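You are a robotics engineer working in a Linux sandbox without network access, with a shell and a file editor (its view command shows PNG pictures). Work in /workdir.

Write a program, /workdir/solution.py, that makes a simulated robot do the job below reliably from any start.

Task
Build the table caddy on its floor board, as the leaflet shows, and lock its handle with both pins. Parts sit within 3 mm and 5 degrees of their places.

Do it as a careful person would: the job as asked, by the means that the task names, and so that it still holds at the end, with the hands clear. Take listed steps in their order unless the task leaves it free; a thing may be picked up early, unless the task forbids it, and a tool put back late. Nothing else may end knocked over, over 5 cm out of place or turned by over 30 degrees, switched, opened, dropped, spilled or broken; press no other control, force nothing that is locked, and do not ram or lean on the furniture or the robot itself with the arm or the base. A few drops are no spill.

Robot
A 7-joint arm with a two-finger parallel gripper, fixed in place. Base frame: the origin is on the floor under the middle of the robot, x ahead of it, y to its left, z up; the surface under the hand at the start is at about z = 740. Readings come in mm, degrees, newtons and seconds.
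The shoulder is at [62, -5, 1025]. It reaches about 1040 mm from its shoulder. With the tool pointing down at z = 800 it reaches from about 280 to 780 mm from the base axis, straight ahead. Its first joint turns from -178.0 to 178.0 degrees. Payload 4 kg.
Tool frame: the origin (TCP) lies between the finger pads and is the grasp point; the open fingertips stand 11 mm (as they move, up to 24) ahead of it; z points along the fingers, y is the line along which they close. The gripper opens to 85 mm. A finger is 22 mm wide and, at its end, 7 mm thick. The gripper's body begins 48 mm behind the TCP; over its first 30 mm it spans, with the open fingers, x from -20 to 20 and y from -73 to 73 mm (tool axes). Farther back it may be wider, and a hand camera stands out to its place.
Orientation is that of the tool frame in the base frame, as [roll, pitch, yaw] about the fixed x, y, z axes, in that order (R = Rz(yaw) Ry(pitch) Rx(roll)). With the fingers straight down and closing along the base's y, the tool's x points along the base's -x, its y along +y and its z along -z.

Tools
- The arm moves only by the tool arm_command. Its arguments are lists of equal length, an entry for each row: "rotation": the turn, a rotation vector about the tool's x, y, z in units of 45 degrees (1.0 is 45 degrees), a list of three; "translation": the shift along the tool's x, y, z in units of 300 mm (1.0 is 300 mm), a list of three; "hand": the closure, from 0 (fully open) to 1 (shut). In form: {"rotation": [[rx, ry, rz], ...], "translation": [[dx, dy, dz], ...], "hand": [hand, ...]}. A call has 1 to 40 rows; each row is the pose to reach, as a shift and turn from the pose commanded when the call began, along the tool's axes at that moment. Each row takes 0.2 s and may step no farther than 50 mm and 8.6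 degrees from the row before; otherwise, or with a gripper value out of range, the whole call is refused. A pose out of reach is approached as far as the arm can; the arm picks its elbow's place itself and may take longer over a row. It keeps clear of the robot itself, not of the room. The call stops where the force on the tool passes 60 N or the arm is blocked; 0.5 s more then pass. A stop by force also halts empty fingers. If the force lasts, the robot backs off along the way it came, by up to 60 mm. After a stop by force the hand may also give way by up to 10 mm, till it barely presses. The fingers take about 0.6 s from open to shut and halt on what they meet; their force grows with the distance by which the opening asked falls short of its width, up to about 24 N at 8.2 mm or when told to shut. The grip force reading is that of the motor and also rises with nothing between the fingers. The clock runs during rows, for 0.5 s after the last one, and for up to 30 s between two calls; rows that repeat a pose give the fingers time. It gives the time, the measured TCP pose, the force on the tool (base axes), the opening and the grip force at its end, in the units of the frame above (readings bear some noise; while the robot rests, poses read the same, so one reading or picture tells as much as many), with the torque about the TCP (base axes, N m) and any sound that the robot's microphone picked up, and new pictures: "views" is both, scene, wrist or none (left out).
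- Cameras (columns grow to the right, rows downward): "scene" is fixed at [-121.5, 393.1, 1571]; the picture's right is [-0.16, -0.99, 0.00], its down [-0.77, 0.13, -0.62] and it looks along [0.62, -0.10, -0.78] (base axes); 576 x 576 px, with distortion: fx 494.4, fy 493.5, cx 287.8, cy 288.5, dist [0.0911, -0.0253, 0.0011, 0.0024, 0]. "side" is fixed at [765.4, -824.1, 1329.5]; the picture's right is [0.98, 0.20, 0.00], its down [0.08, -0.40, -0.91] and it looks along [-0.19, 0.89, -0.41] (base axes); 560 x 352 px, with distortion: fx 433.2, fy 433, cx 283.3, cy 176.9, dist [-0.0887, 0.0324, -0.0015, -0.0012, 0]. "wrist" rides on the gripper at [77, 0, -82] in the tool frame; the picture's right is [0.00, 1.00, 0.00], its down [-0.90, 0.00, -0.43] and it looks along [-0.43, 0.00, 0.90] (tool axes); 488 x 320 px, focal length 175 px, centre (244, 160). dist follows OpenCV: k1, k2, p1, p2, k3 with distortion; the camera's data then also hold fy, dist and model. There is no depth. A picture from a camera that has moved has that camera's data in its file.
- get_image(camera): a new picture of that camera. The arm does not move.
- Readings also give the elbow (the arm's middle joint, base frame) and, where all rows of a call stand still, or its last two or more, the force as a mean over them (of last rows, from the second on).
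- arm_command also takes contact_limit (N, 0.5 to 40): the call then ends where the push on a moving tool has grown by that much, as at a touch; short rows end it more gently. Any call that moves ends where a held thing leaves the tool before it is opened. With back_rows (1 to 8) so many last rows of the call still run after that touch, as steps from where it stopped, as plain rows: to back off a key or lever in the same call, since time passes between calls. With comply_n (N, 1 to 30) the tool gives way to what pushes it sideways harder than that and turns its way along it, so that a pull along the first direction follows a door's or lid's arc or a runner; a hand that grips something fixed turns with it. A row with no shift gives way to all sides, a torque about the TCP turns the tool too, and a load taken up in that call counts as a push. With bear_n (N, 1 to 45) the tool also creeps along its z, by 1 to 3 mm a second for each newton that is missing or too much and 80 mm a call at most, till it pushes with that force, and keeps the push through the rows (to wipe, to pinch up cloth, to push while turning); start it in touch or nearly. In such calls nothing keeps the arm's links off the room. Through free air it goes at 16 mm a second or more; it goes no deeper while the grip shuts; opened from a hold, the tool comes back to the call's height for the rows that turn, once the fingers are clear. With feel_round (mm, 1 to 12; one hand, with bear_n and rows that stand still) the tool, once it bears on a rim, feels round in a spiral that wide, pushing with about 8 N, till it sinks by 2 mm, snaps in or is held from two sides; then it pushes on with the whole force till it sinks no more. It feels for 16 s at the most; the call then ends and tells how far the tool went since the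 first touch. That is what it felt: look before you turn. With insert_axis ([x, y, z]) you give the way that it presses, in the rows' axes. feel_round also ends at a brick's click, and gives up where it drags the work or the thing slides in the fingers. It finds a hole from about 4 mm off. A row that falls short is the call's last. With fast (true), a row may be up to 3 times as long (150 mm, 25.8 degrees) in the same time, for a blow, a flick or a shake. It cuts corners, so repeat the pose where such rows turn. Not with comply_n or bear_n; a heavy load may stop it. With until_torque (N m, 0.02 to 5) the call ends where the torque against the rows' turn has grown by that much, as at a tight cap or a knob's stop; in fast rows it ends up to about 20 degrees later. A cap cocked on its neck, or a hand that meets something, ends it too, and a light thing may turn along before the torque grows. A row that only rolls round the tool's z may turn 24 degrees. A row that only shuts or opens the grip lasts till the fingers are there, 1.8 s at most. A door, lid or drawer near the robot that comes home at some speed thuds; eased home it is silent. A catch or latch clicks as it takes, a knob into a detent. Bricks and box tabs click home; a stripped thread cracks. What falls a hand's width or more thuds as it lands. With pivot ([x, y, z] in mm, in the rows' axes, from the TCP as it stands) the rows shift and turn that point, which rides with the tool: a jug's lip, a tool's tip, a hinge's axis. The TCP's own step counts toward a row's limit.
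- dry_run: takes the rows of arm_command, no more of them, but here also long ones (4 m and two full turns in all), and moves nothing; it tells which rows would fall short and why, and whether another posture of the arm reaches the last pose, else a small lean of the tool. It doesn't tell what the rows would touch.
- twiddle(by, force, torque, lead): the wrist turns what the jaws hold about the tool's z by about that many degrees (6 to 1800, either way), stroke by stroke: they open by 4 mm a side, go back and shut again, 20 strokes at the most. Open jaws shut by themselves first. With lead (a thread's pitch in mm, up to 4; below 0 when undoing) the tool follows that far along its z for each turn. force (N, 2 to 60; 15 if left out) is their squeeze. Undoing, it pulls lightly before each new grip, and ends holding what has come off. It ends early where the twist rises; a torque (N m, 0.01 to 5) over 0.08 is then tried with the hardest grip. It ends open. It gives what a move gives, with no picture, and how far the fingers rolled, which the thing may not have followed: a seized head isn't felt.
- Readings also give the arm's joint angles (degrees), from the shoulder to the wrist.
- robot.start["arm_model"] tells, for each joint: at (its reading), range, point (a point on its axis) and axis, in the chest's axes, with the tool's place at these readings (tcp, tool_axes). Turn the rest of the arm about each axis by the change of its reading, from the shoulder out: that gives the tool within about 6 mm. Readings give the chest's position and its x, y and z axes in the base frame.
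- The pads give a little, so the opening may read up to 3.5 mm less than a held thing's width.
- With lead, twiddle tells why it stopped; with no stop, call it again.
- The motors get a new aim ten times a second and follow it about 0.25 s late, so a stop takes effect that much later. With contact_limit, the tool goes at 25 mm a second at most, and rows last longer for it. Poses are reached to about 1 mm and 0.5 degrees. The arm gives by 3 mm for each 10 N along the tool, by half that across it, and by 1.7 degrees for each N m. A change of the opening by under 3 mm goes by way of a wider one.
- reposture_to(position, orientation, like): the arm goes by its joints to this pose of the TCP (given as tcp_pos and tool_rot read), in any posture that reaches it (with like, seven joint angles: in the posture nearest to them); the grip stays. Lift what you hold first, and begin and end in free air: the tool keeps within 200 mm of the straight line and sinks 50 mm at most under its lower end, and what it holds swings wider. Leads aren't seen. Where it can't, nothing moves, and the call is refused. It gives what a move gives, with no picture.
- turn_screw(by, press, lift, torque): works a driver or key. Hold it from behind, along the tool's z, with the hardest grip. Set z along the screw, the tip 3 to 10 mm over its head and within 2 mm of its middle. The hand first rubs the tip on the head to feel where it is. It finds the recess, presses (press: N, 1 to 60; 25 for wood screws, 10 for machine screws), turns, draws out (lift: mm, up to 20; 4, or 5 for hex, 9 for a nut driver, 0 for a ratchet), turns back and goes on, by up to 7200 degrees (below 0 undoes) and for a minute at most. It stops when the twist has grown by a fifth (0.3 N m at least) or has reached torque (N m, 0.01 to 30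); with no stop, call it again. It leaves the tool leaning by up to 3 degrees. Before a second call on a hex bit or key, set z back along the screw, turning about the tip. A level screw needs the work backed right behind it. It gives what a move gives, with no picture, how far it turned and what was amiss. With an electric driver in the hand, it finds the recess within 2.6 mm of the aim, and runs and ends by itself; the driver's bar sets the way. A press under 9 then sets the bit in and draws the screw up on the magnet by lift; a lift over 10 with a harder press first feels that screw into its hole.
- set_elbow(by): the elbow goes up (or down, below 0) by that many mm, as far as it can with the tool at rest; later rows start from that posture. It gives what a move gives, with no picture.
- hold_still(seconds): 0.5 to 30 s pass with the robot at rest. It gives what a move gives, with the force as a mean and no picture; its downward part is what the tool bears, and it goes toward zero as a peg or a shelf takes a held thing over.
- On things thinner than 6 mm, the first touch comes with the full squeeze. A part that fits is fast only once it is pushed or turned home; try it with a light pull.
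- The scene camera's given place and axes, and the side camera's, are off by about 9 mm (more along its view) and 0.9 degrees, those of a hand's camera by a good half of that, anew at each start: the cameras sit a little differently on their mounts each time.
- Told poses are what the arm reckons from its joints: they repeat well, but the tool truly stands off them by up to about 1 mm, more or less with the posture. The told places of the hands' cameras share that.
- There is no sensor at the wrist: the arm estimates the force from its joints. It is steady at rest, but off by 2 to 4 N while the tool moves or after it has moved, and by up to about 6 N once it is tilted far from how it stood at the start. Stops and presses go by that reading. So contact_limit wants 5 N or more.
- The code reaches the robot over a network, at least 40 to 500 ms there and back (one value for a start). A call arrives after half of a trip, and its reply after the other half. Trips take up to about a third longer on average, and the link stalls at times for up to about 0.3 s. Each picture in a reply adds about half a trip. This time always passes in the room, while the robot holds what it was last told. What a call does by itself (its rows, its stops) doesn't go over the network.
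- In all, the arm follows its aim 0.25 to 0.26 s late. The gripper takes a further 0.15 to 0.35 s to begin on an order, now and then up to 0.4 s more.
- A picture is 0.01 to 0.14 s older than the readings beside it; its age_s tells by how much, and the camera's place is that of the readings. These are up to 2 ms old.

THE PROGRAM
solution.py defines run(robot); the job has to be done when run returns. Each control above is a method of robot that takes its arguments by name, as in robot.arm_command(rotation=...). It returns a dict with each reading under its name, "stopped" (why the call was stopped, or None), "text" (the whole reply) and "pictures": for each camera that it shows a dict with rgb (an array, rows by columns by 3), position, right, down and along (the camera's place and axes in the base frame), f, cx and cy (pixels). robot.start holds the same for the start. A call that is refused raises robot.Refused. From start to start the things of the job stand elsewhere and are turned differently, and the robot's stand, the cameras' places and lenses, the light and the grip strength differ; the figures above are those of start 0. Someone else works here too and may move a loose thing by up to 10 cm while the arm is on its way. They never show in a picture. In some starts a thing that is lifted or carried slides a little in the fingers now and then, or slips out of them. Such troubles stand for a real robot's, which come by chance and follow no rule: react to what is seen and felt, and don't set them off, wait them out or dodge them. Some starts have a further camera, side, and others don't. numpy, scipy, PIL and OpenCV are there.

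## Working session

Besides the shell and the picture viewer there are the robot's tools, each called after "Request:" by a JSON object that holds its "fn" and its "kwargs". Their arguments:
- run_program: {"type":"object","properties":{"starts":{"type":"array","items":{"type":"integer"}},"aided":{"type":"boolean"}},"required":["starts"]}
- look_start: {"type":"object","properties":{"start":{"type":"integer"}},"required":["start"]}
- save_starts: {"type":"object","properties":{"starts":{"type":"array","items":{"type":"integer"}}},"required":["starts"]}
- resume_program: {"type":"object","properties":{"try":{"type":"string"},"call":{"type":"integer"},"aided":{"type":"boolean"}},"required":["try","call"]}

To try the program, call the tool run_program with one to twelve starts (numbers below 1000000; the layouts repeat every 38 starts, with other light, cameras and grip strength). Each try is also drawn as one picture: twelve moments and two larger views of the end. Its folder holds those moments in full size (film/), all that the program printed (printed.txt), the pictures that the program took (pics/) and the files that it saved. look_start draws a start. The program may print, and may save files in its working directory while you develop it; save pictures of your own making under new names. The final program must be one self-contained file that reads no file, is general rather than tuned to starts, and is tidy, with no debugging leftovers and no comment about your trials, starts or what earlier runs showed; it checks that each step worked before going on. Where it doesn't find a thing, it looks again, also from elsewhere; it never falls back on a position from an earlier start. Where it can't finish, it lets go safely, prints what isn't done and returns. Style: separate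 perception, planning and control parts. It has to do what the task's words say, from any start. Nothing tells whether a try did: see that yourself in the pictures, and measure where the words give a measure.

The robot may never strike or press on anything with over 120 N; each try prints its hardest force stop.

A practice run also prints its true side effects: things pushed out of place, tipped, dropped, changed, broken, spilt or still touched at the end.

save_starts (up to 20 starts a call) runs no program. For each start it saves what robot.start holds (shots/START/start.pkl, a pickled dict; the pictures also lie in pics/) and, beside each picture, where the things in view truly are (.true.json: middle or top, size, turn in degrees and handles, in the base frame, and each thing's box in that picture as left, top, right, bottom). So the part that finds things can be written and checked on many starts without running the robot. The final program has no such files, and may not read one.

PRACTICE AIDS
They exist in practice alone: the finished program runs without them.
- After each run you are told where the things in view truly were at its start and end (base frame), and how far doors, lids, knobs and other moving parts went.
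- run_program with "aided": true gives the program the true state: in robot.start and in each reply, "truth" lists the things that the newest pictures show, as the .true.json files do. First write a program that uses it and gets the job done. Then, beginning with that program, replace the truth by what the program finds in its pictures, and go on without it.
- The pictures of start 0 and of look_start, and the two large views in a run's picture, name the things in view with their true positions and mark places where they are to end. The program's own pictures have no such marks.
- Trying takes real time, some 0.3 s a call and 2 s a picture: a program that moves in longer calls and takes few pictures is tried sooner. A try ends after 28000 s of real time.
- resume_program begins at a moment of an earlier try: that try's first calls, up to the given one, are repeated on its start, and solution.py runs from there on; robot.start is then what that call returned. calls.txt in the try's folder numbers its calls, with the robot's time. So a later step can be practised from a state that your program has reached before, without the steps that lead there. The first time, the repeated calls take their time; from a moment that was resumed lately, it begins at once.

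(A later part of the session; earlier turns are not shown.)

```bash
cd /workdir && cat src/b_fit.py
```

```text
# ======================================================================================
# Perception
# ======================================================================================

class Body:
    """A thing in the room. Its pose is kept relative to the thing that it sits in, if any."""

    def __init__(self, name, shape, local=None, parent=None):
        self.name, self.shape, self.parent = name, shape, parent
        self.local = np.eye(4) if local is None else local
        self.anchor = self.local        # where it was set down; its play in a socket is reckoned from there

    @property
    def pose(self):
        return self.parent.pose @ self.local if self.parent else self.local

    def put(self, frame, parent=None):
        self.parent = parent
        self.local = self.anchor = inverse(parent.pose) @ frame if parent else frame

    def boxes(self):
        return self.shape.boxes.moved(self.pose)

    def middle(self):
        return apply(self.pose, self.shape.middle)

    def lineage(self):
        return [self] + (self.parent.lineage() if self.parent else [])


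class View:
    """A picture with its camera. `mount` is a Body whose pose corrects the camera's told place."""

    def __init__(self, name, picture, mount, robot_boxes):
        self.name, self.mount, self.robot_boxes = name, mount, robot_boxes
        self.rgb = np.asarray(picture["rgb"])
        self.image = self.rgb.astype(np.float32)
        axes = np.column_stack([picture["right"], picture["down"], picture["along"]])
        self.told = pose(picture["position"], Rotation.from_matrix(axes).as_matrix())
        self.focal = np.array([picture["f"], picture.get("fy") or picture["f"]], float)
        self.centre = np.array([picture["cx"], picture["cy"]], float) - 0.5    # told from the first pixel's corner
        self.distortion = np.array(picture["dist"], float) if picture.get("dist") is not None else np.zeros(5)
        self.size = np.array(self.rgb.shape[1::-1])
        self.slack = Body("slack", None)

    @property
    def pose(self):
        return self.told @ self.mount.local @ self.slack.local

    def project(self, points):
        """Pixel places (far outside for what is behind or beside the camera) and camera coordinates."""
        local = apply(inverse(self.pose), points)
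        plane = local[..., :2] / np.maximum(local[..., 2:], 1.0)
        x, y = plane[..., 0], plane[..., 1]
        k1, k2, p1, p2, k3 = self.distortion
        r2 = x * x + y * y
        scale = 1 + r2 * (k1 + r2 * (k2 + r2 * k3))
        bent = np.stack([x * scale + 2 * p1 * x * y + p2 * (r2 + 2 * x * x),
                         y * scale + p1 * (r2 + 2 * y * y) + 2 * p2 * x * y], axis=-1)
        outside = (local[..., 2] < 15) | (r2 > 1.4 * np.sum((self.size / 2 / self.focal) ** 2))
        return np.where(outside[..., None], -1e4, bent * self.focal + self.centre), local

    def shows(self, pixels, margin=3):
        return np.all((pixels >= margin) & (pixels <= self.size - 1 - margin), axis=-1)

    def sees(self, points, solids):
        """Which points lie in the picture with nothing in front of them."""
        seen = self.shows(self.project(points)[0])
        seen[seen] = ~Boxes.join([solids, self.robot_boxes]).hide(self.pose[:3, 3], points[seen])
        return seen


def lookup(image, pixels):
    """Bilinear values of an image at an (n, m, 2) array of pixel places."""
    pixels = pixels.astype(np.float32)
    blocks = [cv2.remap(image, pixels[i:i + 30000], None, cv2.INTER_LINEAR, borderMode=cv2.BORDER_REPLICATE)
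              for i in range(0, len(pixels), 30000)]
    return np.concatenate(blocks)


class EdgeSamples:
    """Points on the edges of some bodies that a view should show."""

    def __init__(self, view, bodies, solids, spacing=3.0):
        self.view, self.bodies = view, bodies
        eye = view.pose[:3, 3]
        columns = []
        for index, body in enumerate(bodies):
            edges = body.shape.edges
            local_eye = apply(inverse(body.pose), eye)
            middles = edges[:, :2].mean(1)
            facing = np.einsum("eki,ei->ek", edges[:, 2:], unit(local_eye - middles))
            along = edges[:, 1] - edges[:, 0]
            sight = middles - local_eye
            pixels = view.focal[0] * np.linalg.norm(np.cross(along, unit(sight)), axis=1) / np.linalg.norm(sight, axis=1)
            counts = np.where((facing.max(1) > 0) & (pixels > 2.5), np.clip(pixels / spacing, 1, 70), 0).astype(int)
            edge = np.repeat(np.arange(len(edges)), counts)
            rank = np.arange(len(edge)) - np.repeat(np.cumsum(counts) - counts, counts)
            inset = np.minimum(0.8 / pixels[edge], 0.3)
            share = inset + (1 - 2 * inset) * (rank + 0.5) / counts[edge]
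            points = edges[edge, 0] + share[:, None] * along[edge]
            lifted = apply(body.pose, points + 0.15 * unit(edges[edge, 2] + edges[edge, 3]))
            keep = view.sees(lifted, solids) if len(edge) else np.zeros(0, bool)
            columns.append((np.full(keep.sum(), index), edge[keep] + 1000 * index, points[keep],
                            unit(along[edge[keep]]), facing[edge[keep]].min(1) < 0.03))
        self.owner, self.edge, self.points, self.directions, self.outline = (np.concatenate(c) for c in zip(*columns))
        self.count = len(self.owner)
        if self.count:
            self.place()
            crowding = self.nearest_parallel()
            self.blur = np.minimum(crowding, 3.5 - crowding).clip(0)
            _, edge, members = np.unique(self.edge, return_inverse=True, return_counts=True)
            self.shared_variance = members[edge] * (0.12 + 0.45 * self.blur) ** 2    # one edge's samples err alike

    def place(self):
        frames = np.array([body.pose for body in self.bodies])[self.owner]
        self.world = np.einsum("nij,nj->ni", frames[:, :3, :3], self.points) + frames[:, :3, 3]
        self.pixels, self.local = self.view.project(self.world)
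        ahead = self.view.project(self.world + 0.2 * np.einsum("nij,nj->ni", frames[:, :3, :3], self.directions))[0]
        self.tangent = unit(ahead - self.pixels)
        self.normal = self.tangent[:, ::-1] * (-1, 1)

    def nearest_parallel(self):
        """Pixels from each sample to the next edge beside it; close edges blur into one."""
        pairs = cKDTree(self.pixels).query_pairs(5.0, output_type="ndarray")
        i, j = np.concatenate([pairs, pairs[:, ::-1]]).T
        offset = self.pixels[j] - self.pixels[i]
        beside = ((self.edge[i] != self.edge[j]) & (np.abs(np.sum(self.tangent[i] * self.tangent[j], axis=1)) > 0.9)
                  & (np.abs(np.sum(offset * self.tangent[i], axis=1)) < 2.2))
        distance = np.full(self.count, 9.0)
        np.minimum.at(distance, i[beside], np.abs(np.sum(offset * self.normal[i], axis=1))[beside])
        return distance

    def profile(self, reach):
        """Places along each sample's normal, half a pixel apart, with the picture's slope and contrast there."""
        self.place()
        steps = np.arange(-np.ceil(reach) - 2, np.ceil(reach) + 2.01, 0.5)
        line = self.pixels[:, None] + steps[:, None] * self.normal[:, None]
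        colours = sum(lookup(self.view.image, line + shift * self.tangent[:, None]) for shift in (-1, 0, 1)) / 3
        slope = np.linalg.norm(colours[:, 3:] - colours[:, :-3], axis=2)
        level = (colours[:, 1:-2].mean(2) + colours[:, 2:-1].mean(2)) / 2
        return (steps[3:] + steps[:-3]) / 2, slope, slope / (level + 40)

    def measure(self, reach):
        """Offset along the normal to the likeliest edge in the picture, and that edge's contrast."""
        places, slope, contrast = self.profile(reach)
        places, middle, contrast = places[1:-1], slope[:, 1:-1], contrast[:, 1:-1]
        peak = (middle >= slope[:, :-2]) & (middle > slope[:, 2:]) & (np.abs(places) <= reach + 0.25)
        merit = np.where(peak, np.minimum(contrast, 0.35) * np.exp(-0.8 * (places / reach) ** 2), 0)
        best, rows = merit.argmax(1), np.arange(self.count)
        left, top, right = (slope[rows, best + k] for k in range(3))
        offset = places[best] + 0.25 * (right - left) / np.maximum(2 * top - left - right, 1e-6)
        return offset, np.where(merit[rows, best] > 0, contrast[rows, best], 0.0)

    def jacobian(self, unknowns):
        """Pixels along each sample's normal for each mm and degree that the unknown bodies and cameras move."""
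        x, y, z = self.local.T
        scaled = self.normal * self.view.focal / z[:, None]
        pull = np.column_stack([scaled, -(scaled[:, 0] * x + scaled[:, 1] * y) / z]) @ self.view.pose[:3, :3].T
        movers = [(mover, mover.pose, 1, self.owner == i) for i, body in enumerate(self.bodies) for mover in body.lineage()]
        movers += [(mover, self.view.pose, -1, slice(None)) for mover in (self.view.mount, self.view.slack)]
        rows = np.zeros((self.count, len(unknowns), 6))
        for mover, frame, sign, which in movers:
            if mover in unknowns:
                moment = np.cross(self.world[which] - frame[:3, 3], pull[which]) * np.radians(1)
                rows[which, unknowns.index(mover)] = sign * np.hstack([pull[which] @ frame[:3, :3], moment @ frame[:3, :3]])
        return rows.reshape(self.count, -1)


def spread(shift, angle):
    """Standard deviations of a pose along and about its own three axes."""
    return np.concatenate([np.broadcast_to(shift, 3), np.broadcast_to(angle, 3)]).astype(float)


def solids_of(bodies):
    return Boxes.join(body.boxes() for body in bodies).grown(-0.05)


def visible_edges(views, bodies, everything):
    solids = solids_of(everything)
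    return [samples for samples in (EdgeSamples(view, bodies, solids) for view in views) if samples.count]


def move_by(unknowns, step):
    for body, change in zip(unknowns, step.reshape(-1, 6)):
        body.local = body.local @ pose(change[:3], turn(change[3:]))


def search_edges(views, tracked, everything, freedom):
    """Tries thousands of moves of the bodies in `freedom` (Body: spread) and makes the one that hits most edges."""
    unknowns, deviation = list(freedom), np.concatenate(list(freedom.values()))
    samples = visible_edges(views, tracked, everything)
    if not samples:
        return
    random, reach = np.random.default_rng(0), 40
    rows = np.concatenate([s.jacobian(unknowns) for s in samples]) * deviation
    strength = np.concatenate([np.minimum(s.profile(reach)[2] / 0.2, 1) * (0.5 + 0.5 * s.outline[:, None]) for s in samples])
    chosen = random.permutation(np.nonzero(np.linalg.norm(rows, axis=1) > 0.5)[0])[:500]
    if len(chosen) < 6:
        return
    rows, strength = rows[chosen], strength[chosen].astype(np.float32)
    trials = np.vstack([np.zeros(len(deviation)), 1.3 * random.normal(size=(4000, len(deviation)))])
    for pixels in (5.0, 3.0, 2.0, 1.2, 0.7, 0.4):
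        blurred = cv2.GaussianBlur(strength, (41, 1), max(pixels, 1.0))
        columns = np.clip(np.round(2 * trials @ rows.T + strength.shape[1] // 2).astype(int), 0, strength.shape[1] - 1)
        merit = blurred[np.arange(len(rows)), columns].mean(1) - 0.003 * np.sum(trials ** 2, axis=1)
        best = trials[np.argsort(-merit)[:40]]
        shape = np.linalg.inv(rows.T @ rows / len(rows) / (0.6 * pixels) ** 2 + 6 * np.eye(len(deviation)))
        noise = random.normal(size=(1600, len(deviation))) @ np.linalg.cholesky(shape).T
        trials = np.vstack([best, np.repeat(best, 40, axis=0) + noise])
    move_by(unknowns, best[0] * deviation)


def fit_edges(views, tracked, everything, freedom, search=False, reaches=(3, 2, 1.3)):
    """Moves the bodies and cameras in `freedom` (Body: spread) till the tracked edges lie on those in the pictures.

    Returns the remaining standard deviations of each of them.
    """
    unknowns = list(freedom)
    prior = [body.local.copy() for body in unknowns]
    stiffness = np.concatenate(list(freedom.values())) ** -2.0
    normal_matrix = np.diag(stiffness)
    if search:
        search_edges(views, tracked, everything, freedom)
    for reach in reaches:
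        samples = visible_edges(views, tracked, everything)
        for _ in range(2 if samples else 0):
            offsets, contrast = np.concatenate([s.measure(reach) for s in samples], axis=1)
            rows = np.concatenate([s.jacobian(unknowns) for s in samples])
            variance = (0.15 + 0.02 / np.maximum(contrast, 1e-3)) ** 2 + np.concatenate([s.shared_variance for s in samples])
            changes = [inverse(start) @ body.local for start, body in zip(prior, unknowns)]
            drift = np.concatenate([np.r_[c[:3, 3], turn_vector(c[:3, :3])] for c in changes])
            step = np.zeros(len(stiffness))
            for width in (1.0, 0.5, 0.3, 0.3):
                weights = (contrast > 0.04) / variance / (1 + ((offsets - rows @ step) / (width * reach)) ** 2) ** 2
                normal_matrix = rows.T @ (rows * weights[:, None]) + np.diag(stiffness)
                step = np.linalg.solve(normal_matrix, rows.T @ (weights * offsets) - stiffness * drift)
            move_by(unknowns, step)
    return dict(zip(unknowns, np.sqrt(np.diag(np.linalg.inv(normal_matrix))).reshape(-1, 6)))


def edge_support(views, bodies, everything):
    """The share of these bodies' outlines that the pictures confirm, and how many points were tried."""
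    found = tried = 0
    for samples in visible_edges(views, bodies, everything):
        offset, contrast = samples.measure(1.5)
        found += np.sum((np.clip(contrast / 0.08, 0, 1) * (np.abs(offset) < 0.8 + 0.5 * samples.blur))[samples.outline])
        tried += np.sum(samples.outline)
    return found / max(tried, 1), tried
```

```bash
cd /workdir && cat src/d_scene.py
```

```text
ON_TABLE = spread((9, 9, 0.2), (0.03, 0.03, 3))
AT_REST = spread((1.5, 1.5, 0.7), (0.08, 0.08, 0.4))
HELD = spread((0.6, 0.4, 0.8), (0.3, 0.6, 0.3))    # of a held part: y between the pads, z downward
SLID = spread((3, 0.4, 6), (0.3, 4, 0.3))
PIN_SLID = spread((0.6, 0.4, 6), (0.3, 0.8, 0.3))  # a pin is too small to show more than how low it hangs
SLIDES = [(0, 0), (12, 0), (12, 8), (12, -8), (22, 0), *((5, side * swing) for swing in (16, 28, 42) for side in (1, -1))]
LEAST_SLIDE = 2.8
PLAY = {END_BOARD: spread((0.15, 0.15, 0.1), (0.4, 0.1, 0.2)), RAIL: spread((0.3, 0.2, 0.1), (0.5, 0.05, 0.1)),
        DIVIDER: spread((0.3, 0.2, 0.1), (0.5, 0.1, 0.2)), BAR: spread((1.0, 0.3, 0.3), (0.5, 0.1, 0.1)),
        PIN: spread(0.3, 1.0)}                      # of a part in its holder or its seat
HALF_THREADED = spread((3, 0.5, 1.5), (0.7, 2, 1))
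RACKING = spread(0.01, (1.5, 0.01, 0.01))          # of an end board while the handle bar is pushed through it


def resting_turns(shape):
    """The ways in which a loose part can lie, apart from turns about the vertical."""
    angles = {END_BOARD: (90,), RAIL: (90, 0, 180), DIVIDER: (90, 0, 180), BAR: (0,), PIN: (90,)}[shape]
    return [turn(X * angle) for angle in angles]


def resting_pose(shape, rotation, ground, spot=(0, 0)):
    """The pose of a shape that is turned so and rests on the ground with its middle over a spot."""
    middle = rotation @ shape.middle
    return pose((spot[0] - middle[0], spot[1] - middle[1], ground - (shape.corners @ rotation[2]).min()), rotation)


def leaning_poses(shape, frame):
    """Poses that a lying part takes when one side or one end of it is propped up."""
    corners, middle = apply(frame, shape.corners), apply(frame, shape.middle)
    level_axes = sorted((axis for axis in frame[:3, :3].T if abs(axis[2]) < 0.5), key=lambda axis: np.ptp(corners @ axis))
    for axis, angles in zip(level_axes, ((10, 20, 32), (18, 36, 54))):
        for angle in np.outer((1, -1), angles).flat:
            rotation = turn(axis * angle) @ frame[:3, :3]
            yield resting_pose(shape, rotation, corners[:, 2].min(), middle)


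class Scene:
    """What is known of the things on the table and of the cameras."""

    def __init__(self, start, hand):
        self.hand = hand
        self.grip = Body("grip", None, parent=self.hand)      # takes up whatever a held part has slid
        self.floor = Body("floor board", FLOOR)
        self.leaflet = Body("leaflet", LEAFLET)
        self.bar = Body("handle bar", BAR)
        self.kits = {name: Body(name, shape) for name, shape in KITS.items()}
        self.parts = {name: Body(name, shape, local, self.kits[kit]) for name, (shape, kit, local) in PARTS.items()}
        self.parts[self.bar.name] = self.bar
        self.placed = set()
        self.mounts = {name: Body(name, None) for name in start["pictures"]}
        self.usual = {}

    def things(self):
        bodies = [self.floor, self.leaflet, *self.kits.values(), *self.parts.values()]
        return [body for body in bodies if body.lineage()[-1] in self.placed or self.hand in body.lineage()]

    def family(self, head):
        return [head] + [part for part in self.parts.values() if head in part.lineage()[1:]]

    def in_hand(self, part):
        return inverse(self.hand.pose) @ part.pose

    def view(self, name, picture, robot_boxes):
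        view = View(name, picture, self.mounts[name], robot_boxes)
        self.usual.setdefault(name, usual_colour(view))
        return view

    def support(self, views, bodies):
        return edge_support(views, bodies, self.things())

    def confirmed(self, views, bodies, share=0.6):
        """Whether the pictures together show these bodies where they are thought to be, or one of them clearly does."""
        shares, tried = np.transpose([self.support([view], bodies) for view in views])
        return shares @ tried >= share * tried.sum() >= share * 12 or np.any((shares > 0.88) & (tried >= 40))

    def fit(self, views, tracked, freedom, search=False):
        """Fits some bodies; the fixed cameras give a little, as the arm's told pose is a little off."""
        slack = {view.slack: spread(0.15, 0.03) if view.name == "wrist" else spread(1.0, 0.04) for view in views}
        return fit_edges(views, tracked, self.things(), {**slack, **freedom}, search)

    def play(self, part):
        return HALF_THREADED if part is self.bar and abs(part.local[0, 3]) > 25 else PLAY[part.shape]

    def follow_up(self, body, views, bar_shifted=False):
        """Corrects the pose of a thing at rest, and of what it sits in. Returns whether it is there."""
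        root, things, bar = body.lineage()[-1], self.things(), self.bar
        family = self.family(root)
        saved = [member.local for member in family]
        for looseness in (1, 4):
            for member in family[1:]:
                member.local = member.anchor
            own = (spread(1.5, 1.0) if root in self.parts.values() else AT_REST) * looseness
            if looseness > 1:
                search_edges(views, family, things, {root: own})
            for member in family[1:] if root is self.floor else []:
                if member is bar and bar_shifted:
                    search_edges(views, [bar], things, {bar: self.play(bar) + 2 * np.eye(6)[0]})
                elif member.shape is END_BOARD and bar.parent is self.grip:
                    search_edges(views, [member], things, {member: RACKING})
            self.fit(views, family, {root: own, **{member: self.play(member) for member in family[1:]}})
            if self.confirmed(views, [body], 0.7) and self.confirmed(views, family, 0.72):
                if bar in family[1:]:
                    bar.anchor = shifted(bar.anchor, (bar.local - bar.anchor)[0, 3] * X)
                return True
            for member, local in zip(family, saved):
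                member.local = local
        return False

    def hang(self, part, drop=0.0, swing=0.0):
        """Puts a held part back at its anchor in the hand, or so much lower and swung; the grip's z points downward."""
        down = -self.hand.pose[2, :3]
        self.grip.local = pose(rotation=turn(Y * np.degrees(np.arctan2(down[0], down[2]))))
        part.parent = self.grip
        part.local = pose(drop * Z, turn(Y * swing)) @ inverse(self.grip.local) @ part.anchor

    def follow_hold(self, part, views, refine=True):
        """Corrects where a part sits in the fingers. Returns whether it is seen there, and how far it has slid."""
        best, before = (0.0, None), (self.grip.local, part.local)
        for drop, swing in SLIDES[:1 if part.shape is PIN else None]:
            self.hang(part, drop, swing)
            self.fit(views, [part], {self.grip: PIN_SLID if part.shape is PIN else SLID}, search=True)
            shares, tried = np.transpose([self.support([view], [part]) for view in views])
            weights = np.minimum(tried, 30)
            merit = shares @ weights / max(weights.sum(), 12) - 0.06 * bool(drop or swing)
            if merit > best[0]:
                best = (merit, in_pad_plane(self.in_hand(part) @ inverse(part.anchor)))
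            if best[0] > 0.84:
                break
        seen, corners = best[0] > 0.5, apply(part.anchor, part.shape.corners)
        slid = np.linalg.norm(apply(best[1], corners) - corners, axis=1).max() if seen else 0.0
        if slid > LEAST_SLIDE:
            part.anchor = best[1] @ part.anchor
        if slid > LEAST_SLIDE or refine:
            self.hang(part)
            self.fit(views, [part], {self.grip: HELD})
        else:
            self.grip.local, part.local = before
        return seen, slid

    def seats(self, shape):
        """The leaflet's places for a shape, as (parent, pose in it)."""
        return [(self.bar if shape is PIN else self.floor, local) for local in SEATS[shape]]

    def holders(self, shape, leans=(0,)):
        """The places on the parts boards that hold a shape upright, as (parent, pose in it).

        A slat also stands on end in an end board's holder, where it may lean to either side.
        """
        places = [(self.kits[kit], local) for own, kit, local in PARTS.values() if own is shape]
        if shape in (RAIL, DIVIDER):
            stands = [pose(-9 * Z, turn(X * lean)) @ pose((shape.high[0] - 8.9) * Z, turn(Y * angle))
                      for lean in leans for angle in (90, -90)]
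            places += [(kit, local @ stand) for kit, local in self.holders(END_BOARD) for stand in stands]
        return places

    def vacant(self, frame, part):
        """Whether no other part stands where this one would be."""
        others = Boxes.join(other.boxes() for other in self.things() if other is not part and other in self.parts.values())
        return part.shape.boxes.grown(-1.5).moved(frame).clearance(others) > 0

    def find(self, body, views, centre, radius):
        """Searches the pictures for a thing and whatever sits in it. Returns whether it was found."""
        before, family, is_part = (body.pose, body.parent), self.family(body), body in self.parts.values()
        self.placed.discard(body)
        body.put(body.pose)
        guesses = [(colour, frame, None) for colour, frame in self.by_colour(body, views, centre, radius) if colour > 0.25]
        if is_part:
            sockets = self.holders(body.shape, (0, 13, -13)) + self.seats(body.shape)
            guesses += [(0.5, parent.pose @ local, parent) for parent, local in sockets
                        if parent in self.things() and self.vacant(parent.pose @ local, body)]
            if body is self.bar and np.linalg.norm((inverse(self.floor.pose) @ body.pose)[1:3, 3] - (0, HOLE_Z)) < 15:
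                guesses.append((0.5, body.pose, self.floor))
        self.placed.add(body)

        def tried_out(colour, frame, parent):
            body.put(frame)
            freedom = ON_TABLE if not is_part else spread(2, 3) if parent else spread(5, 4)
            fit_edges(views, family, self.things(), {body: freedom}, search=True, reaches=(2.5, 1.5))
            share, tried = self.support(views, family)
            sound = share > (0.7 if parent else 0.55) and tried >= 20 and not (is_part and self.sunk(body) > 4)
            return share + 0.3 * colour - (not sound), colour, body.pose, parent

        results = sorted((tried_out(*guess) for guess in guesses), key=lambda result: -result[0])
        if is_part and results and results[0][0] - 0.3 * results[0][1] < 0.88:
            results += [tried_out(colour, leaning, None) for colour, frame, parent in guesses[:2] if parent is None
                        for leaning in leaning_poses(body.shape, frame)]
        merit, _, frame, parent = max(results, key=lambda result: result[0], default=(0, 0, *before))
        found = merit > 0.55
        body.put(*((frame, parent) if found else before[:1]))
        if not found:
            self.placed.discard(body)
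        elif body is self.bar:
            self.read_pin_holes(views)
        return found

    def sunk(self, part):
        """How deep a part seems to be in the table or in another thing."""
        others = Boxes.join([TABLE] + [thing.boxes() for thing in self.things() if part not in thing.lineage()])
        return max(0.0, -part.boxes().clearance(others))

    def by_colour(self, body, views, centre, radius):
        """The likeliest places where a thing lies, with how well the colours fit there."""
        members = [(member.shape, inverse(body.pose) @ member.pose) for member in self.family(body)
                   if member.shape.wood != "board" and (member is body or member.shape is not PIN)]
        seeds = [flat(0, 0, TABLE_Z - body.shape.low[2])]
        if body in self.parts.values():
            seeds = [resting_pose(body.shape, rotation, ground) for rotation in resting_turns(body.shape)
                     for ground in (TABLE_Z, TABLE_Z + 9, TABLE_Z + 16)]
        covers = Boxes.join(thing.boxes() for thing in self.things()
                            if thing.shape.wood != "board" and (thing is not self.floor or body.shape.wood == "orange"))
        headings = bearing(centre) + np.array([-160, -20]) if body is self.leaflet else (0, 360)    # it faces the robot
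        proposals = [proposal for seed in seeds if members
                     for proposal in propose(views, self.usual, members, seed, centre, radius, covers, 6, headings)]
        return sorted(proposals, key=lambda proposal: -proposal[0])[:8]

    def locate(self, body, views, centre, radius):
        """Confirms a thing where it was, else finds it or what it sits in elsewhere. Returns whether it is known."""
        root = body.lineage()[-1]
        if root in self.placed and self.follow_up(body, views, bar_shifted=True):
            return True
        if root is not body and not (root in self.placed and self.follow_up(root, views)):
            return self.find(root, views, centre, radius) and self.follow_up(body, views)
        return self.find(body, views, centre, radius)

    def read_pin_holes(self, views):
        """Turns the model of the bar by a quarter if its holes show in the other pair of faces."""
        solids, darkness = solids_of(self.things()), []
        for axis in (Z, Y):
            depth, weight = 0.0, 1e-6
            for view, end, side in itertools.product(views, (-1, 1), (-1, 1)):
                spots = apply(self.bar.pose, [end * (PIN_X + step) * X + side * 8.3 * axis for step in (0, -9, 9)])
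                sight = view.pose[:3, 3] - spots[0]
                sharpness = (view.focal[0] * (side * self.bar.pose[:3, :3] @ axis) @ sight / (sight @ sight)) ** 2
                if view.sees(spots, solids).all():
                    level = np.log(lookup(view.image, view.project(spots)[0][None])[0].mean(1) + 4)
                    depth, weight = depth + sharpness * (level[1:].min() - level[0]), weight + sharpness
            darkness.append(depth / weight if weight > 0.01 else 0.15)
        if darkness[1] > darkness[0]:
            self.bar.put(self.bar.pose @ pose(rotation=turn(X * 90)), self.bar.parent)

    def mount_spread(self, name):
        return spread(5, 0.6) if name == "wrist" else spread(12, 1.0)

    def align_cameras(self, views, around):
        """A first correction of each camera's place, from the floor board. Returns whether the board was found."""
        wrist_views = [view for view in views if view.name == "wrist"]
        seed, wrist = flat(0, 0, TABLE_Z - FLOOR.low[2]), self.mounts["wrist"]
        members, nothing = [(FLOOR, np.eye(4))], Boxes.join([])
        self.floor.put(propose(views, self.usual, members, seed, around, 450, nothing, 1)[0][1])
        self.floor.put(propose(wrist_views, self.usual, members, seed, self.floor.pose[:2, 3], 60, nothing, 1)[0][1])
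        fit_edges(wrist_views, [self.floor], [self.floor], {self.floor: ON_TABLE, wrist: self.mount_spread("wrist")}, True)
        if not all(edge_support([view], [self.floor], [self.floor])[0] > 0.7 for view in wrist_views[-3:]):
            return False
        self.placed.add(self.floor)
        for name, mount in self.mounts.items():
            own = [view for view in views if view.name == name]
            if mount is not wrist and own:
                fit_edges(own, [self.floor], [self.floor], {mount: self.mount_spread(name)}, True)
        return True

    def calibrate(self, views):
        """Fits all that was found and the cameras' mounts to all these pictures together."""
        things = self.things()
        for name, mount in self.mounts.items():
            own = [view for view in views if view.name == name]
            if name != "wrist" and own:
                fit_edges(own, things, things, {mount: self.mount_spread(name) / 2}, True)
        freedom = {body: spread(3, 2) if body is self.bar else ON_TABLE for body in things if body.parent is None}
        freedom.update({mount: self.mount_spread(name) for name, mount in self.mounts.items()})
        freedom.update({view.slack: spread(0.35, 0.04) for view in views if view.name == "wrist"})
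        fit_edges(views, things, things, freedom, reaches=(4, 2.5, 1.5, 1.3))
```

```bash
cd /workdir && cat src/c_find.py src/e_plan.py
```

```text
def colour_features(view):
    """Warmth (log of red over blue) and log brightness of each pixel."""
    level = np.log(cv2.GaussianBlur(view.image, (0, 0), 0.7) + 4)
    return level[..., 0] - level[..., 2], level.mean(2)


def usual_colour(view):
    """Warmth and brightness of the table, which fills most of the middle of a distant picture."""
    rows, columns = (slice(n // 5, n - n // 5) for n in view.rgb.shape[:2])
    return np.array([np.median(feature[rows, columns]) for feature in colour_features(view)])


def wood_likeness(view, wood, usual):
    """For each pixel, from 0 to about 1, how much it looks like this wood."""
    warmth, brightness = (feature - level for feature, level in zip(colour_features(view), usual))
    if wood == "orange":
        return np.clip((warmth - 0.15) / 0.35, 0, 1)
    if wood == "dark":
        return np.clip((warmth - 0.1) / 0.25, 0, 1) * np.clip(-brightness / 0.5, 0, 1)
    if wood == "paper":
        return np.clip((0.03 - warmth) / 0.15, 0, 1) * np.clip((brightness + 0.3) / 0.4, 0, 1)
    return np.clip((brightness + 0.3) / 0.5, 0, 2.5) * np.clip((0.55 - warmth) / 0.2, 0, 1)


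def uncovered(view, boxes):
    """1 where none of the boxes shows in the picture, else 0."""
    mask = np.ones(view.rgb.shape[:2], np.float32)
    for corners in view.project(boxes.corners())[0].reshape(-1, 8, 2):
        corners = corners[corners[:, 0] > -5e3]
        if len(corners) > 2:
            cv2.fillConvexPoly(mask, cv2.convexHull(np.round(corners).astype(np.int32)), 0)
    return mask


def probes(shape, frame, count=60):
    """Points on the most telling face of a shape, and points just around that face."""
    axes = frame[:3, :3] @ shape.boxes.axes[0]
    corners = shape.corners @ shape.boxes.axes[0]
    low, high = corners.min(0), corners.max(0)
    normal = np.argmin(high - low) if shape.wood in ("orange", "paper") else np.argmax(np.abs(axes[2]))
    border = np.clip(0.08 * np.median(high - low), 6, 16)
    ranges = [np.arange(a - border + 1, b + border, max(2.0, border / 3)) for a, b in zip(low, high)]
    ranges[normal] = [high[normal] if axes[2, normal] > 0 else low[normal]]
    grid = np.stack(np.meshgrid(*ranges), axis=-1).reshape(-1, 3)
    distance = shape.boxes.distance_to(grid @ shape.boxes.axes[0].T)
    points = grid @ axes.T + frame[:3, 3]
    random = np.random.default_rng(0)
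    return [random.permutation(points[chosen])[:count] for chosen in (distance < 0.5, distance > border / 2)]


def propose(views, usual, members, seed, centre, radius, covers, count, headings=(0, 360)):
    """The likeliest poses of a rigid group, found by its colours.

    `members` lists (shape, pose in the group); `seed` is the group's pose at x = y = 0 before it is turned about
    the vertical within `headings`; `covers` are boxes whose pixels say nothing. Returns (score, pose), best first.
    """
    cell, level_step = 4.0, 4.0
    points, weights, woods = [], [], []
    for shape, local in members:
        for sign, group in zip((1, -1), probes(shape, seed @ local, 120 // len(members))):
            points += list(group)
            weights += [sign / len(group) / len(members)] * len(group)
            woods += [shape.wood] * len(group)
    points = np.array(points)
    extent = np.linalg.norm(points[:, :2], axis=1).max()
    pad, size = int(extent / cell) + 2, 2 * int(radius / cell) + 1
    ticks = cell * (np.arange(size + 2 * pad) - pad - size // 2)
    ground = np.stack(np.meshgrid(centre[0] + ticks, centre[1] + ticks, indexing="ij"), axis=-1)
    if np.ptp(points[:, 2]) > 60:
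        level_step = 12.0
    keys = [(wood, level_step * round(z / level_step)) for wood, z in zip(woods, points[:, 2])]
    masks = [uncovered(view, Boxes.join([covers, view.robot_boxes])) for view in views]
    pictures = {wood: [np.dstack([wood_likeness(view, wood, usual[view.name]) * mask, mask])
                       for view, mask in zip(views, masks)] for wood in set(woods)}
    plans = {}
    for wood, z in set(keys):
        total = np.zeros(ground.shape, np.float32)
        for view, picture in zip(views, pictures[wood]):
            pixels = view.project(np.dstack([ground, np.full(ground.shape[:2], z)]))[0].astype(np.float32)
            total += cv2.remap(picture, pixels, None, cv2.INTER_LINEAR)
        plans[wood, z] = (total[..., 0] + 0.04) / (total[..., 1] + 0.1)
    yaws = np.arange(*headings, 360 / np.clip(extent, 24, 120))
    scores = np.zeros((len(yaws), size, size), np.float32)
    for score, yaw in zip(scores, yaws):
        cells = np.round(points @ turn(Z * yaw).T / cell).astype(int) + pad
        for (i, j, _), key, weight in zip(cells, keys, weights):
            score += np.float32(weight) * plans[key][i:i + size, j:j + size]
    found = []
    for _ in range(count):
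        k, i, j = np.unravel_index(scores.argmax(), scores.shape)
        found.append((scores[k, i, j], flat(*ground[i + pad, j + pad], 0, yaws[k]) @ seed))
        scores[np.abs(wrap(yaws - yaws[k])) < 20, max(i - 5, 0):i + 6, max(j - 5, 0):j + 6] = -1
    return found


# ======================================================================================
# Planning
# ======================================================================================

POINTING_DOWN = turn(X * 180)
FINGER_ROOMS = (10.0, 6.0, 3.5, 2.0)     # on each side of a part before the fingers close, the widest that fits
HOLDER_DEPTH = {END_BOARD: TENON, RAIL: 18.0, DIVIDER: 18.0, PIN: PIN_SHANK}
SEAT_DEPTH = {END_BOARD: TENON, RAIL: 36.0, DIVIDER: 36.0, PIN: PIN_SHANK}
LEAST_ROOM = 0.35
SAG = 25.0                          # allowed for under a carried part, in case it slides
PALM_ROOM = Boxes.span((-28, 28), (-24, 24), (-70, -40))


class Reach:
    """What the arm can reach with its elbow up."""

    def __init__(self, start):
        model = start["arm_model"]
        points = np.array(model["point"]) + start["chest position"]
        self.shoulder = np.append(points[0, :2], points[1, 2])
        self.upper_arm = np.linalg.norm(points[3] - points[1])
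        self.forearm = np.linalg.norm(points[5] - points[3])
        self.length = self.upper_arm + self.forearm - 15
        self.hand = np.linalg.norm(np.add(model["tcp"], start["chest position"]) - points[5])

    def joints(self, tools):
        """Places of the wrist and the elbow for an array of tool poses."""
        wrist = tools[:, :3, 3] - self.hand * tools[:, :3, 2]
        length = np.linalg.norm(wrist - self.shoulder, axis=1, keepdims=True)
        outward = (wrist - self.shoulder) / length
        along = (self.upper_arm ** 2 - self.forearm ** 2 + length ** 2) / (2 * length)
        rise = np.sqrt(np.maximum(self.upper_arm ** 2 - along ** 2, 0))
        return wrist, self.shoulder + along * outward + rise * unit(Z - outward * outward[:, 2:])

    def judge(self, tools):
        """For each tool pose, the room left to the arm's limits (mm; a degree counts 3) and the last joint's angle."""
        wrist, elbow = self.joints(tools)
        fingers, forearm, offset = tools[:, :3, 2], unit(wrist - elbow), wrist - self.shoulder
        hinge = unit(np.cross(forearm, fingers))
        bend = np.degrees(np.arccos(np.clip(np.sum(forearm * fingers, axis=1), -1, 1)))
        twist = np.degrees(np.arccos(np.clip(np.sum(hinge * unit(np.cross(Z, offset)), axis=1), -1, 1)))
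        roll = np.degrees(np.arctan2(np.sum(tools[:, :3, 0] * hinge, axis=1),
                                     np.sum(tools[:, :3, 0] * np.cross(fingers, hinge), axis=1)))
        length = np.linalg.norm(offset, axis=1)
        room = np.min([self.length - length, length - 300, 3 * (112 - bend), 3 * (bend - 18),
                       3 * (135 - twist), np.linalg.norm(offset[:, :2], axis=1) - 230, 3 * (166 - np.abs(roll))], axis=0)
        return room, roll

    def follows(self, start, path, roll=None):
        """Whether the arm can follow a path from a pose at which its last joint stands at `roll`."""
        rooms, rolls = self.judge(np.concatenate([start[None], path]))
        rolls = np.unwrap(rolls, period=360)
        if roll is not None:
            rolls += 360 * round((roll - rolls[0]) / 360)
        return (np.abs(rolls).max() <= max(170, abs(rolls[0]) + 1) and abs(rolls[-1]) <= 180
                and rooms.min() >= min(-6, rooms[0] - 3, rooms[-1] - 3))

    def forearm_boxes(self, tools):
        return Boxes.join(Boxes.beam(wrist, elbow, Z, 55, 65, 45) for wrist, elbow in zip(*self.joints(tools)))

    def azimuth(self, point):
        return bearing(point[:2] - self.shoulder[:2])

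    def polar(self, radius, azimuth, z):
        return np.append(self.shoulder[:2], z) + turn(Z * azimuth) @ X * radius


class Grasp:
    """A pose of the tool in a part's frame, with the part's width there and how poor a hold it is."""

    def __init__(self, shape, tool, width, cost=0.0):
        self.tool, self.width, self.cost = tool, width, cost
        between = np.linspace(-40, fingertip(width), 30)[:, None, None] * Z + np.array([-14, 0, 14])[:, None] * X
        between = between.reshape(-1, 3)
        deepest = between[shape.boxes.distance_to(apply(tool, between)) < 1.5, 2].min(initial=10)
        self.standoff = max(42.0, fingertip(width) - deepest + 14)    # how far back the fingertips are clear of it


# Where a shape can be held: closing axis, width, points between the pads, how far the fingertips pass them, cost.
GRIP_SITES = {
    END_BOARD: [(Y, 12, [(0, 0, 134), (0, 0, 112)], 16, 0.0), (X, 40, [(0, 0, 136)], 13, 0.4)],
    RAIL: [(Y, 8, [(x, 0, 5) for x in (-38, -20, 20, 38)], 13, 0.0),
           (Y, 8, [(x, 0, 9) for x in (-22, 22)], 7, 0.3), (Z, 36, [(x, 0, 0) for x in (-60, -22, 22, 60)], 10, 0.4)],
    DIVIDER: [(Y, 8, [(x, 0, 7) for x in (-22, 0, 22)], 10, 0.0), (Z, 36, [(x, 0, 0) for x in (-20, 0, 20)], 10, 0.4)],
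    BAR: [(axis, 16, [(x, 0, 0) for x in (-75, -56, -38, -22, 22, 38, 56, 75)], 10, 0.0) for axis in (Y, Z)],
    PIN: [(X, 15.8, [(0, y, 19) for y in (0, -8.5, 8.5, -11, 11)], 14, 0.0), (X, 15.8, [(0, 0, 23)], 3, 1.5),
          (Y, 7.8, [(0, 0, 19)], 13, 0.3), (Y, 7.8, [(0, 0, 23)], 3, 1.8)],
}


@functools.cache
def grasps_of(shape):
    """All the ways to hold a shape, among them those that keep the fingers off whatever it lies on."""
    volume = shape.boxes.half.prod(1)
    balance = volume @ shape.boxes.centre / volume.sum()
    weight = 8 * volume.sum() * 6e-6
    grasps = []
    for axis, width, points, depth, site_cost in GRIP_SITES[shape]:
        tip, fingers, palm = fingertip(width), finger_boxes(width + 1), palm_boxes(width)
        pad = np.stack(np.meshgrid(np.arange(-10, 11, 2), [0], tip - np.arange(1, 37, 2)), axis=-1).reshape(-1, 3)
        for point, angle in itertools.product(points, np.arange(0, 360, 7.5 if shape is END_BOARD else 15)):
            approach = turn(axis * angle) @ np.roll(axis, 1)
            deep = pose(point + approach * (depth - tip), np.column_stack([np.cross(axis, approach), axis, approach]))
            tools = [deep]
            for ground in np.array([1, -1, 1, -1])[:, None] * np.repeat([np.roll(axis, 1), np.roll(axis, 2)], 2, axis=0):
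                excess = (apply(deep, fingers.corners()) @ ground).max() - (shape.corners @ ground).max() + 1.2
                if excess > 0 and ground @ approach > -0.01:
                    tools.append(shifted(deep, -excess * ground))
            for tool in tools:
                touching = np.all([shape.boxes.distance_to(apply(tool, pad + side * (width / 2 - 0.4) * Y)) < 0.01
                                   for side in (-1, 1)], axis=0)
                if touching.sum() < 14 or fingers.moved(tool).clearance(shape.boxes) < 0.2:
                    continue
                contact = apply(tool, pad[touching])
                radius = np.linalg.norm(contact - contact.mean(0), axis=1).mean()
                cost = site_cost + 12 / touching.sum() + weight * np.linalg.norm(contact.mean(0) - balance) / radius / 25
                for hand in (tool, tool @ flat(0, 0, 0, 180)):
                    if Boxes.join([palm, PALM_ROOM]).moved(hand).clearance(shape.boxes) > 0.5:
                        grasps.append(Grasp(shape, hand, width, cost))
    return grasps


class Station:
    """A place where a part can rest, and the straight way by which it gets there or leaves.

    `depth` of the way's `run` lies inside a socket. The part starts on it tipped by the rotation vector `lean`.
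    """

    def __init__(self, local, parent=None, way_in=-Z, depth=0.0, run=None, cost=0.0, lean=(0, 0, 0)):
        self.local, self.parent, self.cost = local, parent, cost
        self.local_way, self.depth, self.lean = way_in, depth, lean
        self.run = depth + 22 if run is None else run

    @property
    def frame(self):
        return self.parent.pose if self.parent else np.eye(4)

    @property
    def pose(self):
        return self.frame @ self.local

    @property
    def way_in(self):
        return self.frame[:3, :3] @ self.local_way

    def short_of(self, distance):
        tipped = turn(np.multiply(self.lean, np.clip((distance - 6) / 10, 0, 1)))
        return self.frame @ pose(self.local[:3, 3] - distance * tipped @ self.local_way, tipped @ self.local[:3, :3])

    def twins(self, shape):
        return [Station(self.local @ twin, self.parent, self.local_way, self.depth, self.run, self.cost, self.lean)
                for twin in shape.twins]


def tool_coordinates(tool):
    """Position, swing away from pointing down, and turn about the vertical: six numbers that blend well."""
    axis = np.cross(-Z, tool[:3, 2])
    swing = unit(axis) * np.degrees(np.arctan2(np.linalg.norm(axis), -tool[2, 2]))
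    return np.array([*tool[:3, 3], *swing[:2], bearing(turn(-swing) @ tool[:3, 0])])


def tool_pose(coordinates):
    x, y, z, swing_x, swing_y, yaw = coordinates
    return pose((x, y, z), turn((swing_x, swing_y, 0)) @ turn(Z * yaw) @ POINTING_DOWN)


def smooth_path(waypoints, step, turn_step=7.5):
    """Tool poses, one for each row, through waypoints in tool coordinates, eased at the ends and corners.

    `step` is the longest shift of a row: one number, or one for each leg.
    """
    waypoints = np.array(waypoints)
    legs = np.diff(waypoints, axis=0)
    rows = np.maximum(np.linalg.norm(legs[:, :3], axis=1) / step,
                      (np.linalg.norm(legs[:, 3:5], axis=1) + np.abs(legs[:, 5])) / turn_step)
    stamps = np.append(0, np.cumsum(rows + 1e-6))
    times = np.linspace(0, stamps[-1], int(np.ceil(stamps[-1])) + 1)
    samples = np.column_stack([np.interp(times, stamps, column) for column in waypoints.T])
    padded = np.vstack([samples[:1], samples, samples[-1:], samples[-1:]])
    return np.array([tool_pose(c) for c in (padded[:-2] + padded[1:-1] + padded[2:]) / 3])


def keeps_clear(boxes, sag, start, path, obstacles, margin):
    """Whether boxes that ride on the tool, `sag` lower, pass the obstacles with a margin that shrinks toward the ends."""
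    def clearance(tool):
        return boxes.moved(shifted(tool, -sag * Z)).clearance(obstacles, margin + 2)

    ends = [(end, clearance(end) - 1.5) for end in (start, path[-1])]
    for tool in path[np.argsort(np.abs(np.arange(len(path)) - len(path) / 2))]:
        needed = min(margin, *(room + (margin + 2) * np.linalg.norm((tool - end)[:3, 3] * (0.006, 0.006, 0.001))
                               for end, room in ends))
        if clearance(tool) < needed:
            return False
    return True


class Planner:
    """Chooses grasps, resting places and paths that the arm reaches and that touch nothing."""

    def __init__(self, scene, reach):
        self.scene, self.reach = scene, reach
        self.failures = []          # tool poses at which a move has gone wrong

    def obstacles(self, without=None):
        return Boxes.join([TABLE] + [body.boxes().grown(10 if body.shape is LEAFLET else 0)
                                     for body in self.scene.things() if body is not without])

    def hand_room(self, tools, width, obstacles):
        """How well the hand clears the obstacles at these poses: 0 is not at all, 1 is enough, 3 is amply."""
        room = np.inf
        for boxes, enough in ((finger_boxes(width), 0.7), (palm_boxes(width), 5.0)):
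            if room > LEAST_ROOM:
                swept = Boxes.join(boxes.moved(tool) for tool in tools)
                room = min(room, swept.clearance(obstacles, 3 * enough) / enough)
        return room

    def opening(self, tool, grasp, obstacles):
        """The opening with which the fingers can come to a grasp or leave it, and the room that they have then."""
        tools = [tool @ pose(-distance * Z) for distance in np.linspace(0, grasp.standoff, 4)]
        for rank, side in enumerate(FINGER_ROOMS):
            room = self.hand_room(tools, grasp.width + 2 * side, obstacles)
            if room > 1:
                break
        return grasp.width + 2 * side, min(room, (3, 2, 1.3, 0.8)[rank])

    def costs(self, part, station, grasps):
        """What it costs to take or leave a part at a station with each grasp; infinite where it can't be done."""
        obstacles, holds = self.obstacles(part), np.array([grasp.tool for grasp in grasps])
        way = np.array([station.short_of(d) for d in np.linspace(0, station.run, 2 + int(station.run / 20))])
        tools, away, back = way[0] @ holds, way[-1] @ holds, way[0] @ holds
        back[:, :3, 3] -= np.array([[grasp.standoff] for grasp in grasps]) * tools[:, :3, 2]
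        margins, rolls = zip(*(self.reach.judge(t) for t in (tools, away, back)))
        margin = np.where(np.ptp(rolls, axis=0) < 90, np.min(np.add(margins, [[0], [0], [5]]), axis=0), -np.inf)
        tilt = np.degrees(np.arccos(np.clip(-tools[:, 2, 2], -1, 1)))
        failed = sum((np.abs(tools - tool)[:, :3] * (60, 60, 60, 1)).max((1, 2)) < 12 for tool in self.failures)
        extra = station.cost + tilt / 60 + 1.5 * np.maximum(0, 1 - margin / 45) ** 2 + 0.5 * failed
        costs = np.full(len(grasps), np.inf)
        for i in np.nonzero((margin > -5) & (tilt < 93))[0]:
            room = self.hand_room(way @ holds[i], grasps[i].width, obstacles)
            if room > LEAST_ROOM:
                room = min(room, self.opening(tools[i], grasps[i], obstacles)[1])
            if room > LEAST_ROOM and self.reach.forearm_boxes(np.array([tools[i], away[i]])).clearance(obstacles) > 15:
                blind = obstacles.hide(apply(away[i], HAND_CAMERA), station.pose[None, :3, 3] + Z)[0]
                costs[i] = extra[i] + 0.15 * (3 - room) + 4 * max(0, 1 - room) + 0.4 * blind
        return costs

    def cheapest(self, part, grasps, so_far, stations):
        """The best (cost, grasp, station), given what each grasp has cost so far."""
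        usable = np.nonzero(np.isfinite(so_far))[0]
        best = (np.inf, None, None)
        for station in stations if len(usable) else []:
            costs = so_far[usable] + self.costs(part, station, [grasps[i] for i in usable])
            if costs.min() < best[0]:
                best = (costs.min(), grasps[usable[costs.argmin()]], station)
        return best

    def source_of(self, part):
        """Where a part rests now, with the way by which it comes free."""
        if part.parent is None:     # it may have been measured a little too deep in whatever it lies on
            return Station(shifted(part.pose, (min(self.scene.sunk(part), 3) + 0.7) * Z))
        if part.shape is BAR:
            return Station(part.pose, run=0)
        return Station(part.pose, depth=(SEAT_DEPTH if self.scene.floor in part.lineage() else HOLDER_DEPTH)[part.shape])

    def taking(self, part, grasp=None):
        """The grasps of a part and what it costs to take it with each; just the one it is held in, if given."""
        if grasp:
            return [grasp], np.zeros(1)
        grasps = grasps_of(part.shape)
        return grasps, np.array([grasp.cost for grasp in grasps]) + self.costs(part, self.source_of(part), grasps)

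    def next_move(self, parts, goals, grasp=None):
        """The (part, grasp, station) that fills the hardest of the goals, or else leads toward one by way of a rest.

        A goal is a list of stations that serve alike. Returns None if there is no such move.
        """
        ways = [(part, *self.taking(part, grasp)) for part in parts]
        goals = [[twin for station in goal for twin in station.twins(parts[0].shape)] for goal in goals]
        table = [[(*self.cheapest(*way, goal), way[0]) for way in ways] for goal in goals]
        pairings = [[row[i] for row, i in zip(table, order)] for order in itertools.permutations(range(len(ways)))]
        pairing = min(pairings, key=lambda moves: sum(min(move[0], 50) for move in moves))
        moves = sorted((move for move in pairing if move[1]), key=lambda move: -move[0])
        moves = moves or sorted((move for row in table for move in row if move[1]), key=lambda move: move[0])
        if not moves:
            moves = sorted(((*self.by_way_of_rest(*way, sum(goals, [])), way[0]) for way in ways), key=lambda move: move[0])
        _, grasp, station, part = moves[0]
        return (part, grasp, station) if grasp else None

    def by_way_of_rest(self, part, grasps, so_far, goals):
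        """The best first move to a resting place from which one or two more grasps bring a part to a goal."""
        rests, every = self.rests(part), grasps_of(part.shape)
        if not rests:
            return np.inf, None, None
        holding = np.array([grasp.cost for grasp in every]) + 3
        at_rest = np.array([self.costs(part, rest, every) for rest in rests])
        finish = holding + np.min([self.costs(part, goal, every) for goal in goals], axis=0)
        once = (at_rest + finish).min(1)
        twice = (at_rest + holding + (at_rest + once[:, None]).min(0)).min(1)
        for rest, onward in zip(rests, np.minimum(once, twice)):
            rest.cost += onward
        return self.cheapest(part, grasps, so_far, [rest for rest in rests if np.isfinite(rest.cost)])

    def free_spots(self, part, count):
        """Places on the table, among the things on it, that have most room around them."""
        things = [body for body in self.scene.things() if body is not part]
        outline = cv2.convexHull(Boxes.join(body.boxes() for body in things).corners()[:, :2].astype(np.float32))
        grid = np.array([self.reach.polar(radius, azimuth, TABLE_Z + 5) for radius in range(380, 640, 30)
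                         for azimuth in range(-90, 135, 3)])
        grid = grid[[cv2.pointPolygonTest(outline, tuple(spot[:2]), True) > 15 for spot in grid]]
        lying = Boxes.join(body.boxes() for body in things)
        standing = Boxes.join(body.boxes() for body in things if body.shape.wood != "board")
        room, ground = lying.distance_to(grid), np.full(len(grid), TABLE_Z)
        for kit in self.scene.kits.values():
            inside = (kit.shape.high[:2] - np.abs(apply(inverse(kit.pose), grid)[:, :2])).min(1)
            holders = Boxes.join([standing, kit.boxes().subset(slice(1, None))])
            on_board = np.minimum(inside + 15, holders.distance_to(grid + 9 * Z))
            room, ground = np.where(inside > 15, on_board, room), np.where(inside > 15, kit.pose[2, 3], ground)
        merit = np.minimum(room, 60) + 0.3 * np.minimum(standing.distance_to(grid + 60 * Z), 200)
        spots = []
        for _ in range(count):
            best = merit.argmax()
            spots.append((grid[best, :2], ground[best]))
            merit[np.linalg.norm(grid - grid[best], axis=1) < 110] = -np.inf
        return spots

    def rests(self, part):
        """Places where a part can be put down to take it in another grasp."""
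        shape, stations = part.shape, []
        turns = [(rotation @ twin[:3, :3], 0.0) for rotation in resting_turns(shape)[:2] for twin in shape.twins]
        if shape is BAR:
            turns += [(turn(Y * angle), 1.0) for angle in (90, -90)]
        turns = list({tuple(np.round(rotation[2]) + 0): (rotation, cost) for rotation, cost in turns}.values())
        others = Boxes.join(body.boxes() for body in self.scene.things() if body is not part)
        for (spot, ground), (rotation, cost), yaw in itertools.product(self.free_spots(part, 3), turns, range(0, 360, 45)):
            frame = resting_pose(shape, turn(Z * yaw) @ rotation, ground, spot)
            if shape.boxes.moved(shifted(frame, 6 * Z)).clearance(others) > 5:
                stations.append(Station(frame, cost=cost))
        for kit, local in self.scene.holders(shape):
            if self.scene.vacant(kit.pose @ local, part):
                stations += Station(local, kit, depth=HOLDER_DEPTH[shape], cost=0.3).twins(shape)
        return stations

    def route(self, start, goal, width, part=None, roll=None):
        """The lowest free path between two tool poses, with `part` in the hand if given; None if there is none."""
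        obstacles, movers = self.obstacles(part), [(hand_boxes(width), 0.0)]
        if part:
            movers += [(part.shape.boxes.moved(self.scene.in_hand(part)), sag) for sag in (0.0, SAG)]
        paths = [path for path in self.paths(start, goal, 28 if part else 38) if self.reach.follows(start, path, roll)]
        for (margin, count), path in itertools.product(((20, 3), (6, 2), (0, 2)), paths):
            if (all(keeps_clear(boxes, sag, start, path, obstacles, margin) for boxes, sag in movers[:count])
                    and self.reach.forearm_boxes(path[::2]).clearance(obstacles) > margin / 2):
                return path
        return None

    def corner(self, end, height, inward):
        """A waypoint over the end of a path; where the arm is too short, the hand points outward to make up for it."""
        outward = unit(end[:2] - self.reach.shoulder[:2])
        choices = [np.r_[end[:2] - inward * outward, height, end[3:5] + lean * outward[::-1] * (1, -1), end[5]]
                   for lean in (0, 8, 16, 24, 32)]
        wrists = self.reach.joints(np.array([tool_pose(choice) for choice in choices]))[0]
        spare = self.reach.length - np.linalg.norm(wrists - self.reach.shoulder, axis=1)
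        return choices[np.argmax(spare > 12)]

    def paths(self, start, goal, speed):
        """Ways between two tool poses: straight, or lifted and drawn in toward the robot; the lowest first."""
        first, last = tool_coordinates(start), tool_coordinates(goal)
        detours = [(0, 0), *itertools.product((25, 50, 80, 110, 140, 180, 220, 270, 320), (0, 50, 120))]
        for (lift, inward), extra in itertools.product(sorted(detours, key=lambda d: d[0] + 1.2 * d[1]), (0, -360, 360)):
            last[5] = first[5] + wrap(last[5] - first[5]) + extra
            height = max(min(first[2], last[2]) + lift, first[2], last[2])
            corners = [self.corner(end, height, inward) for end in (first, last) if lift]
            waypoints = np.array([first, *corners, last])
            yield smooth_path(waypoints, np.clip(np.linalg.norm(np.diff(waypoints[:, :3], axis=0), axis=1) / 4, 10, speed))
```

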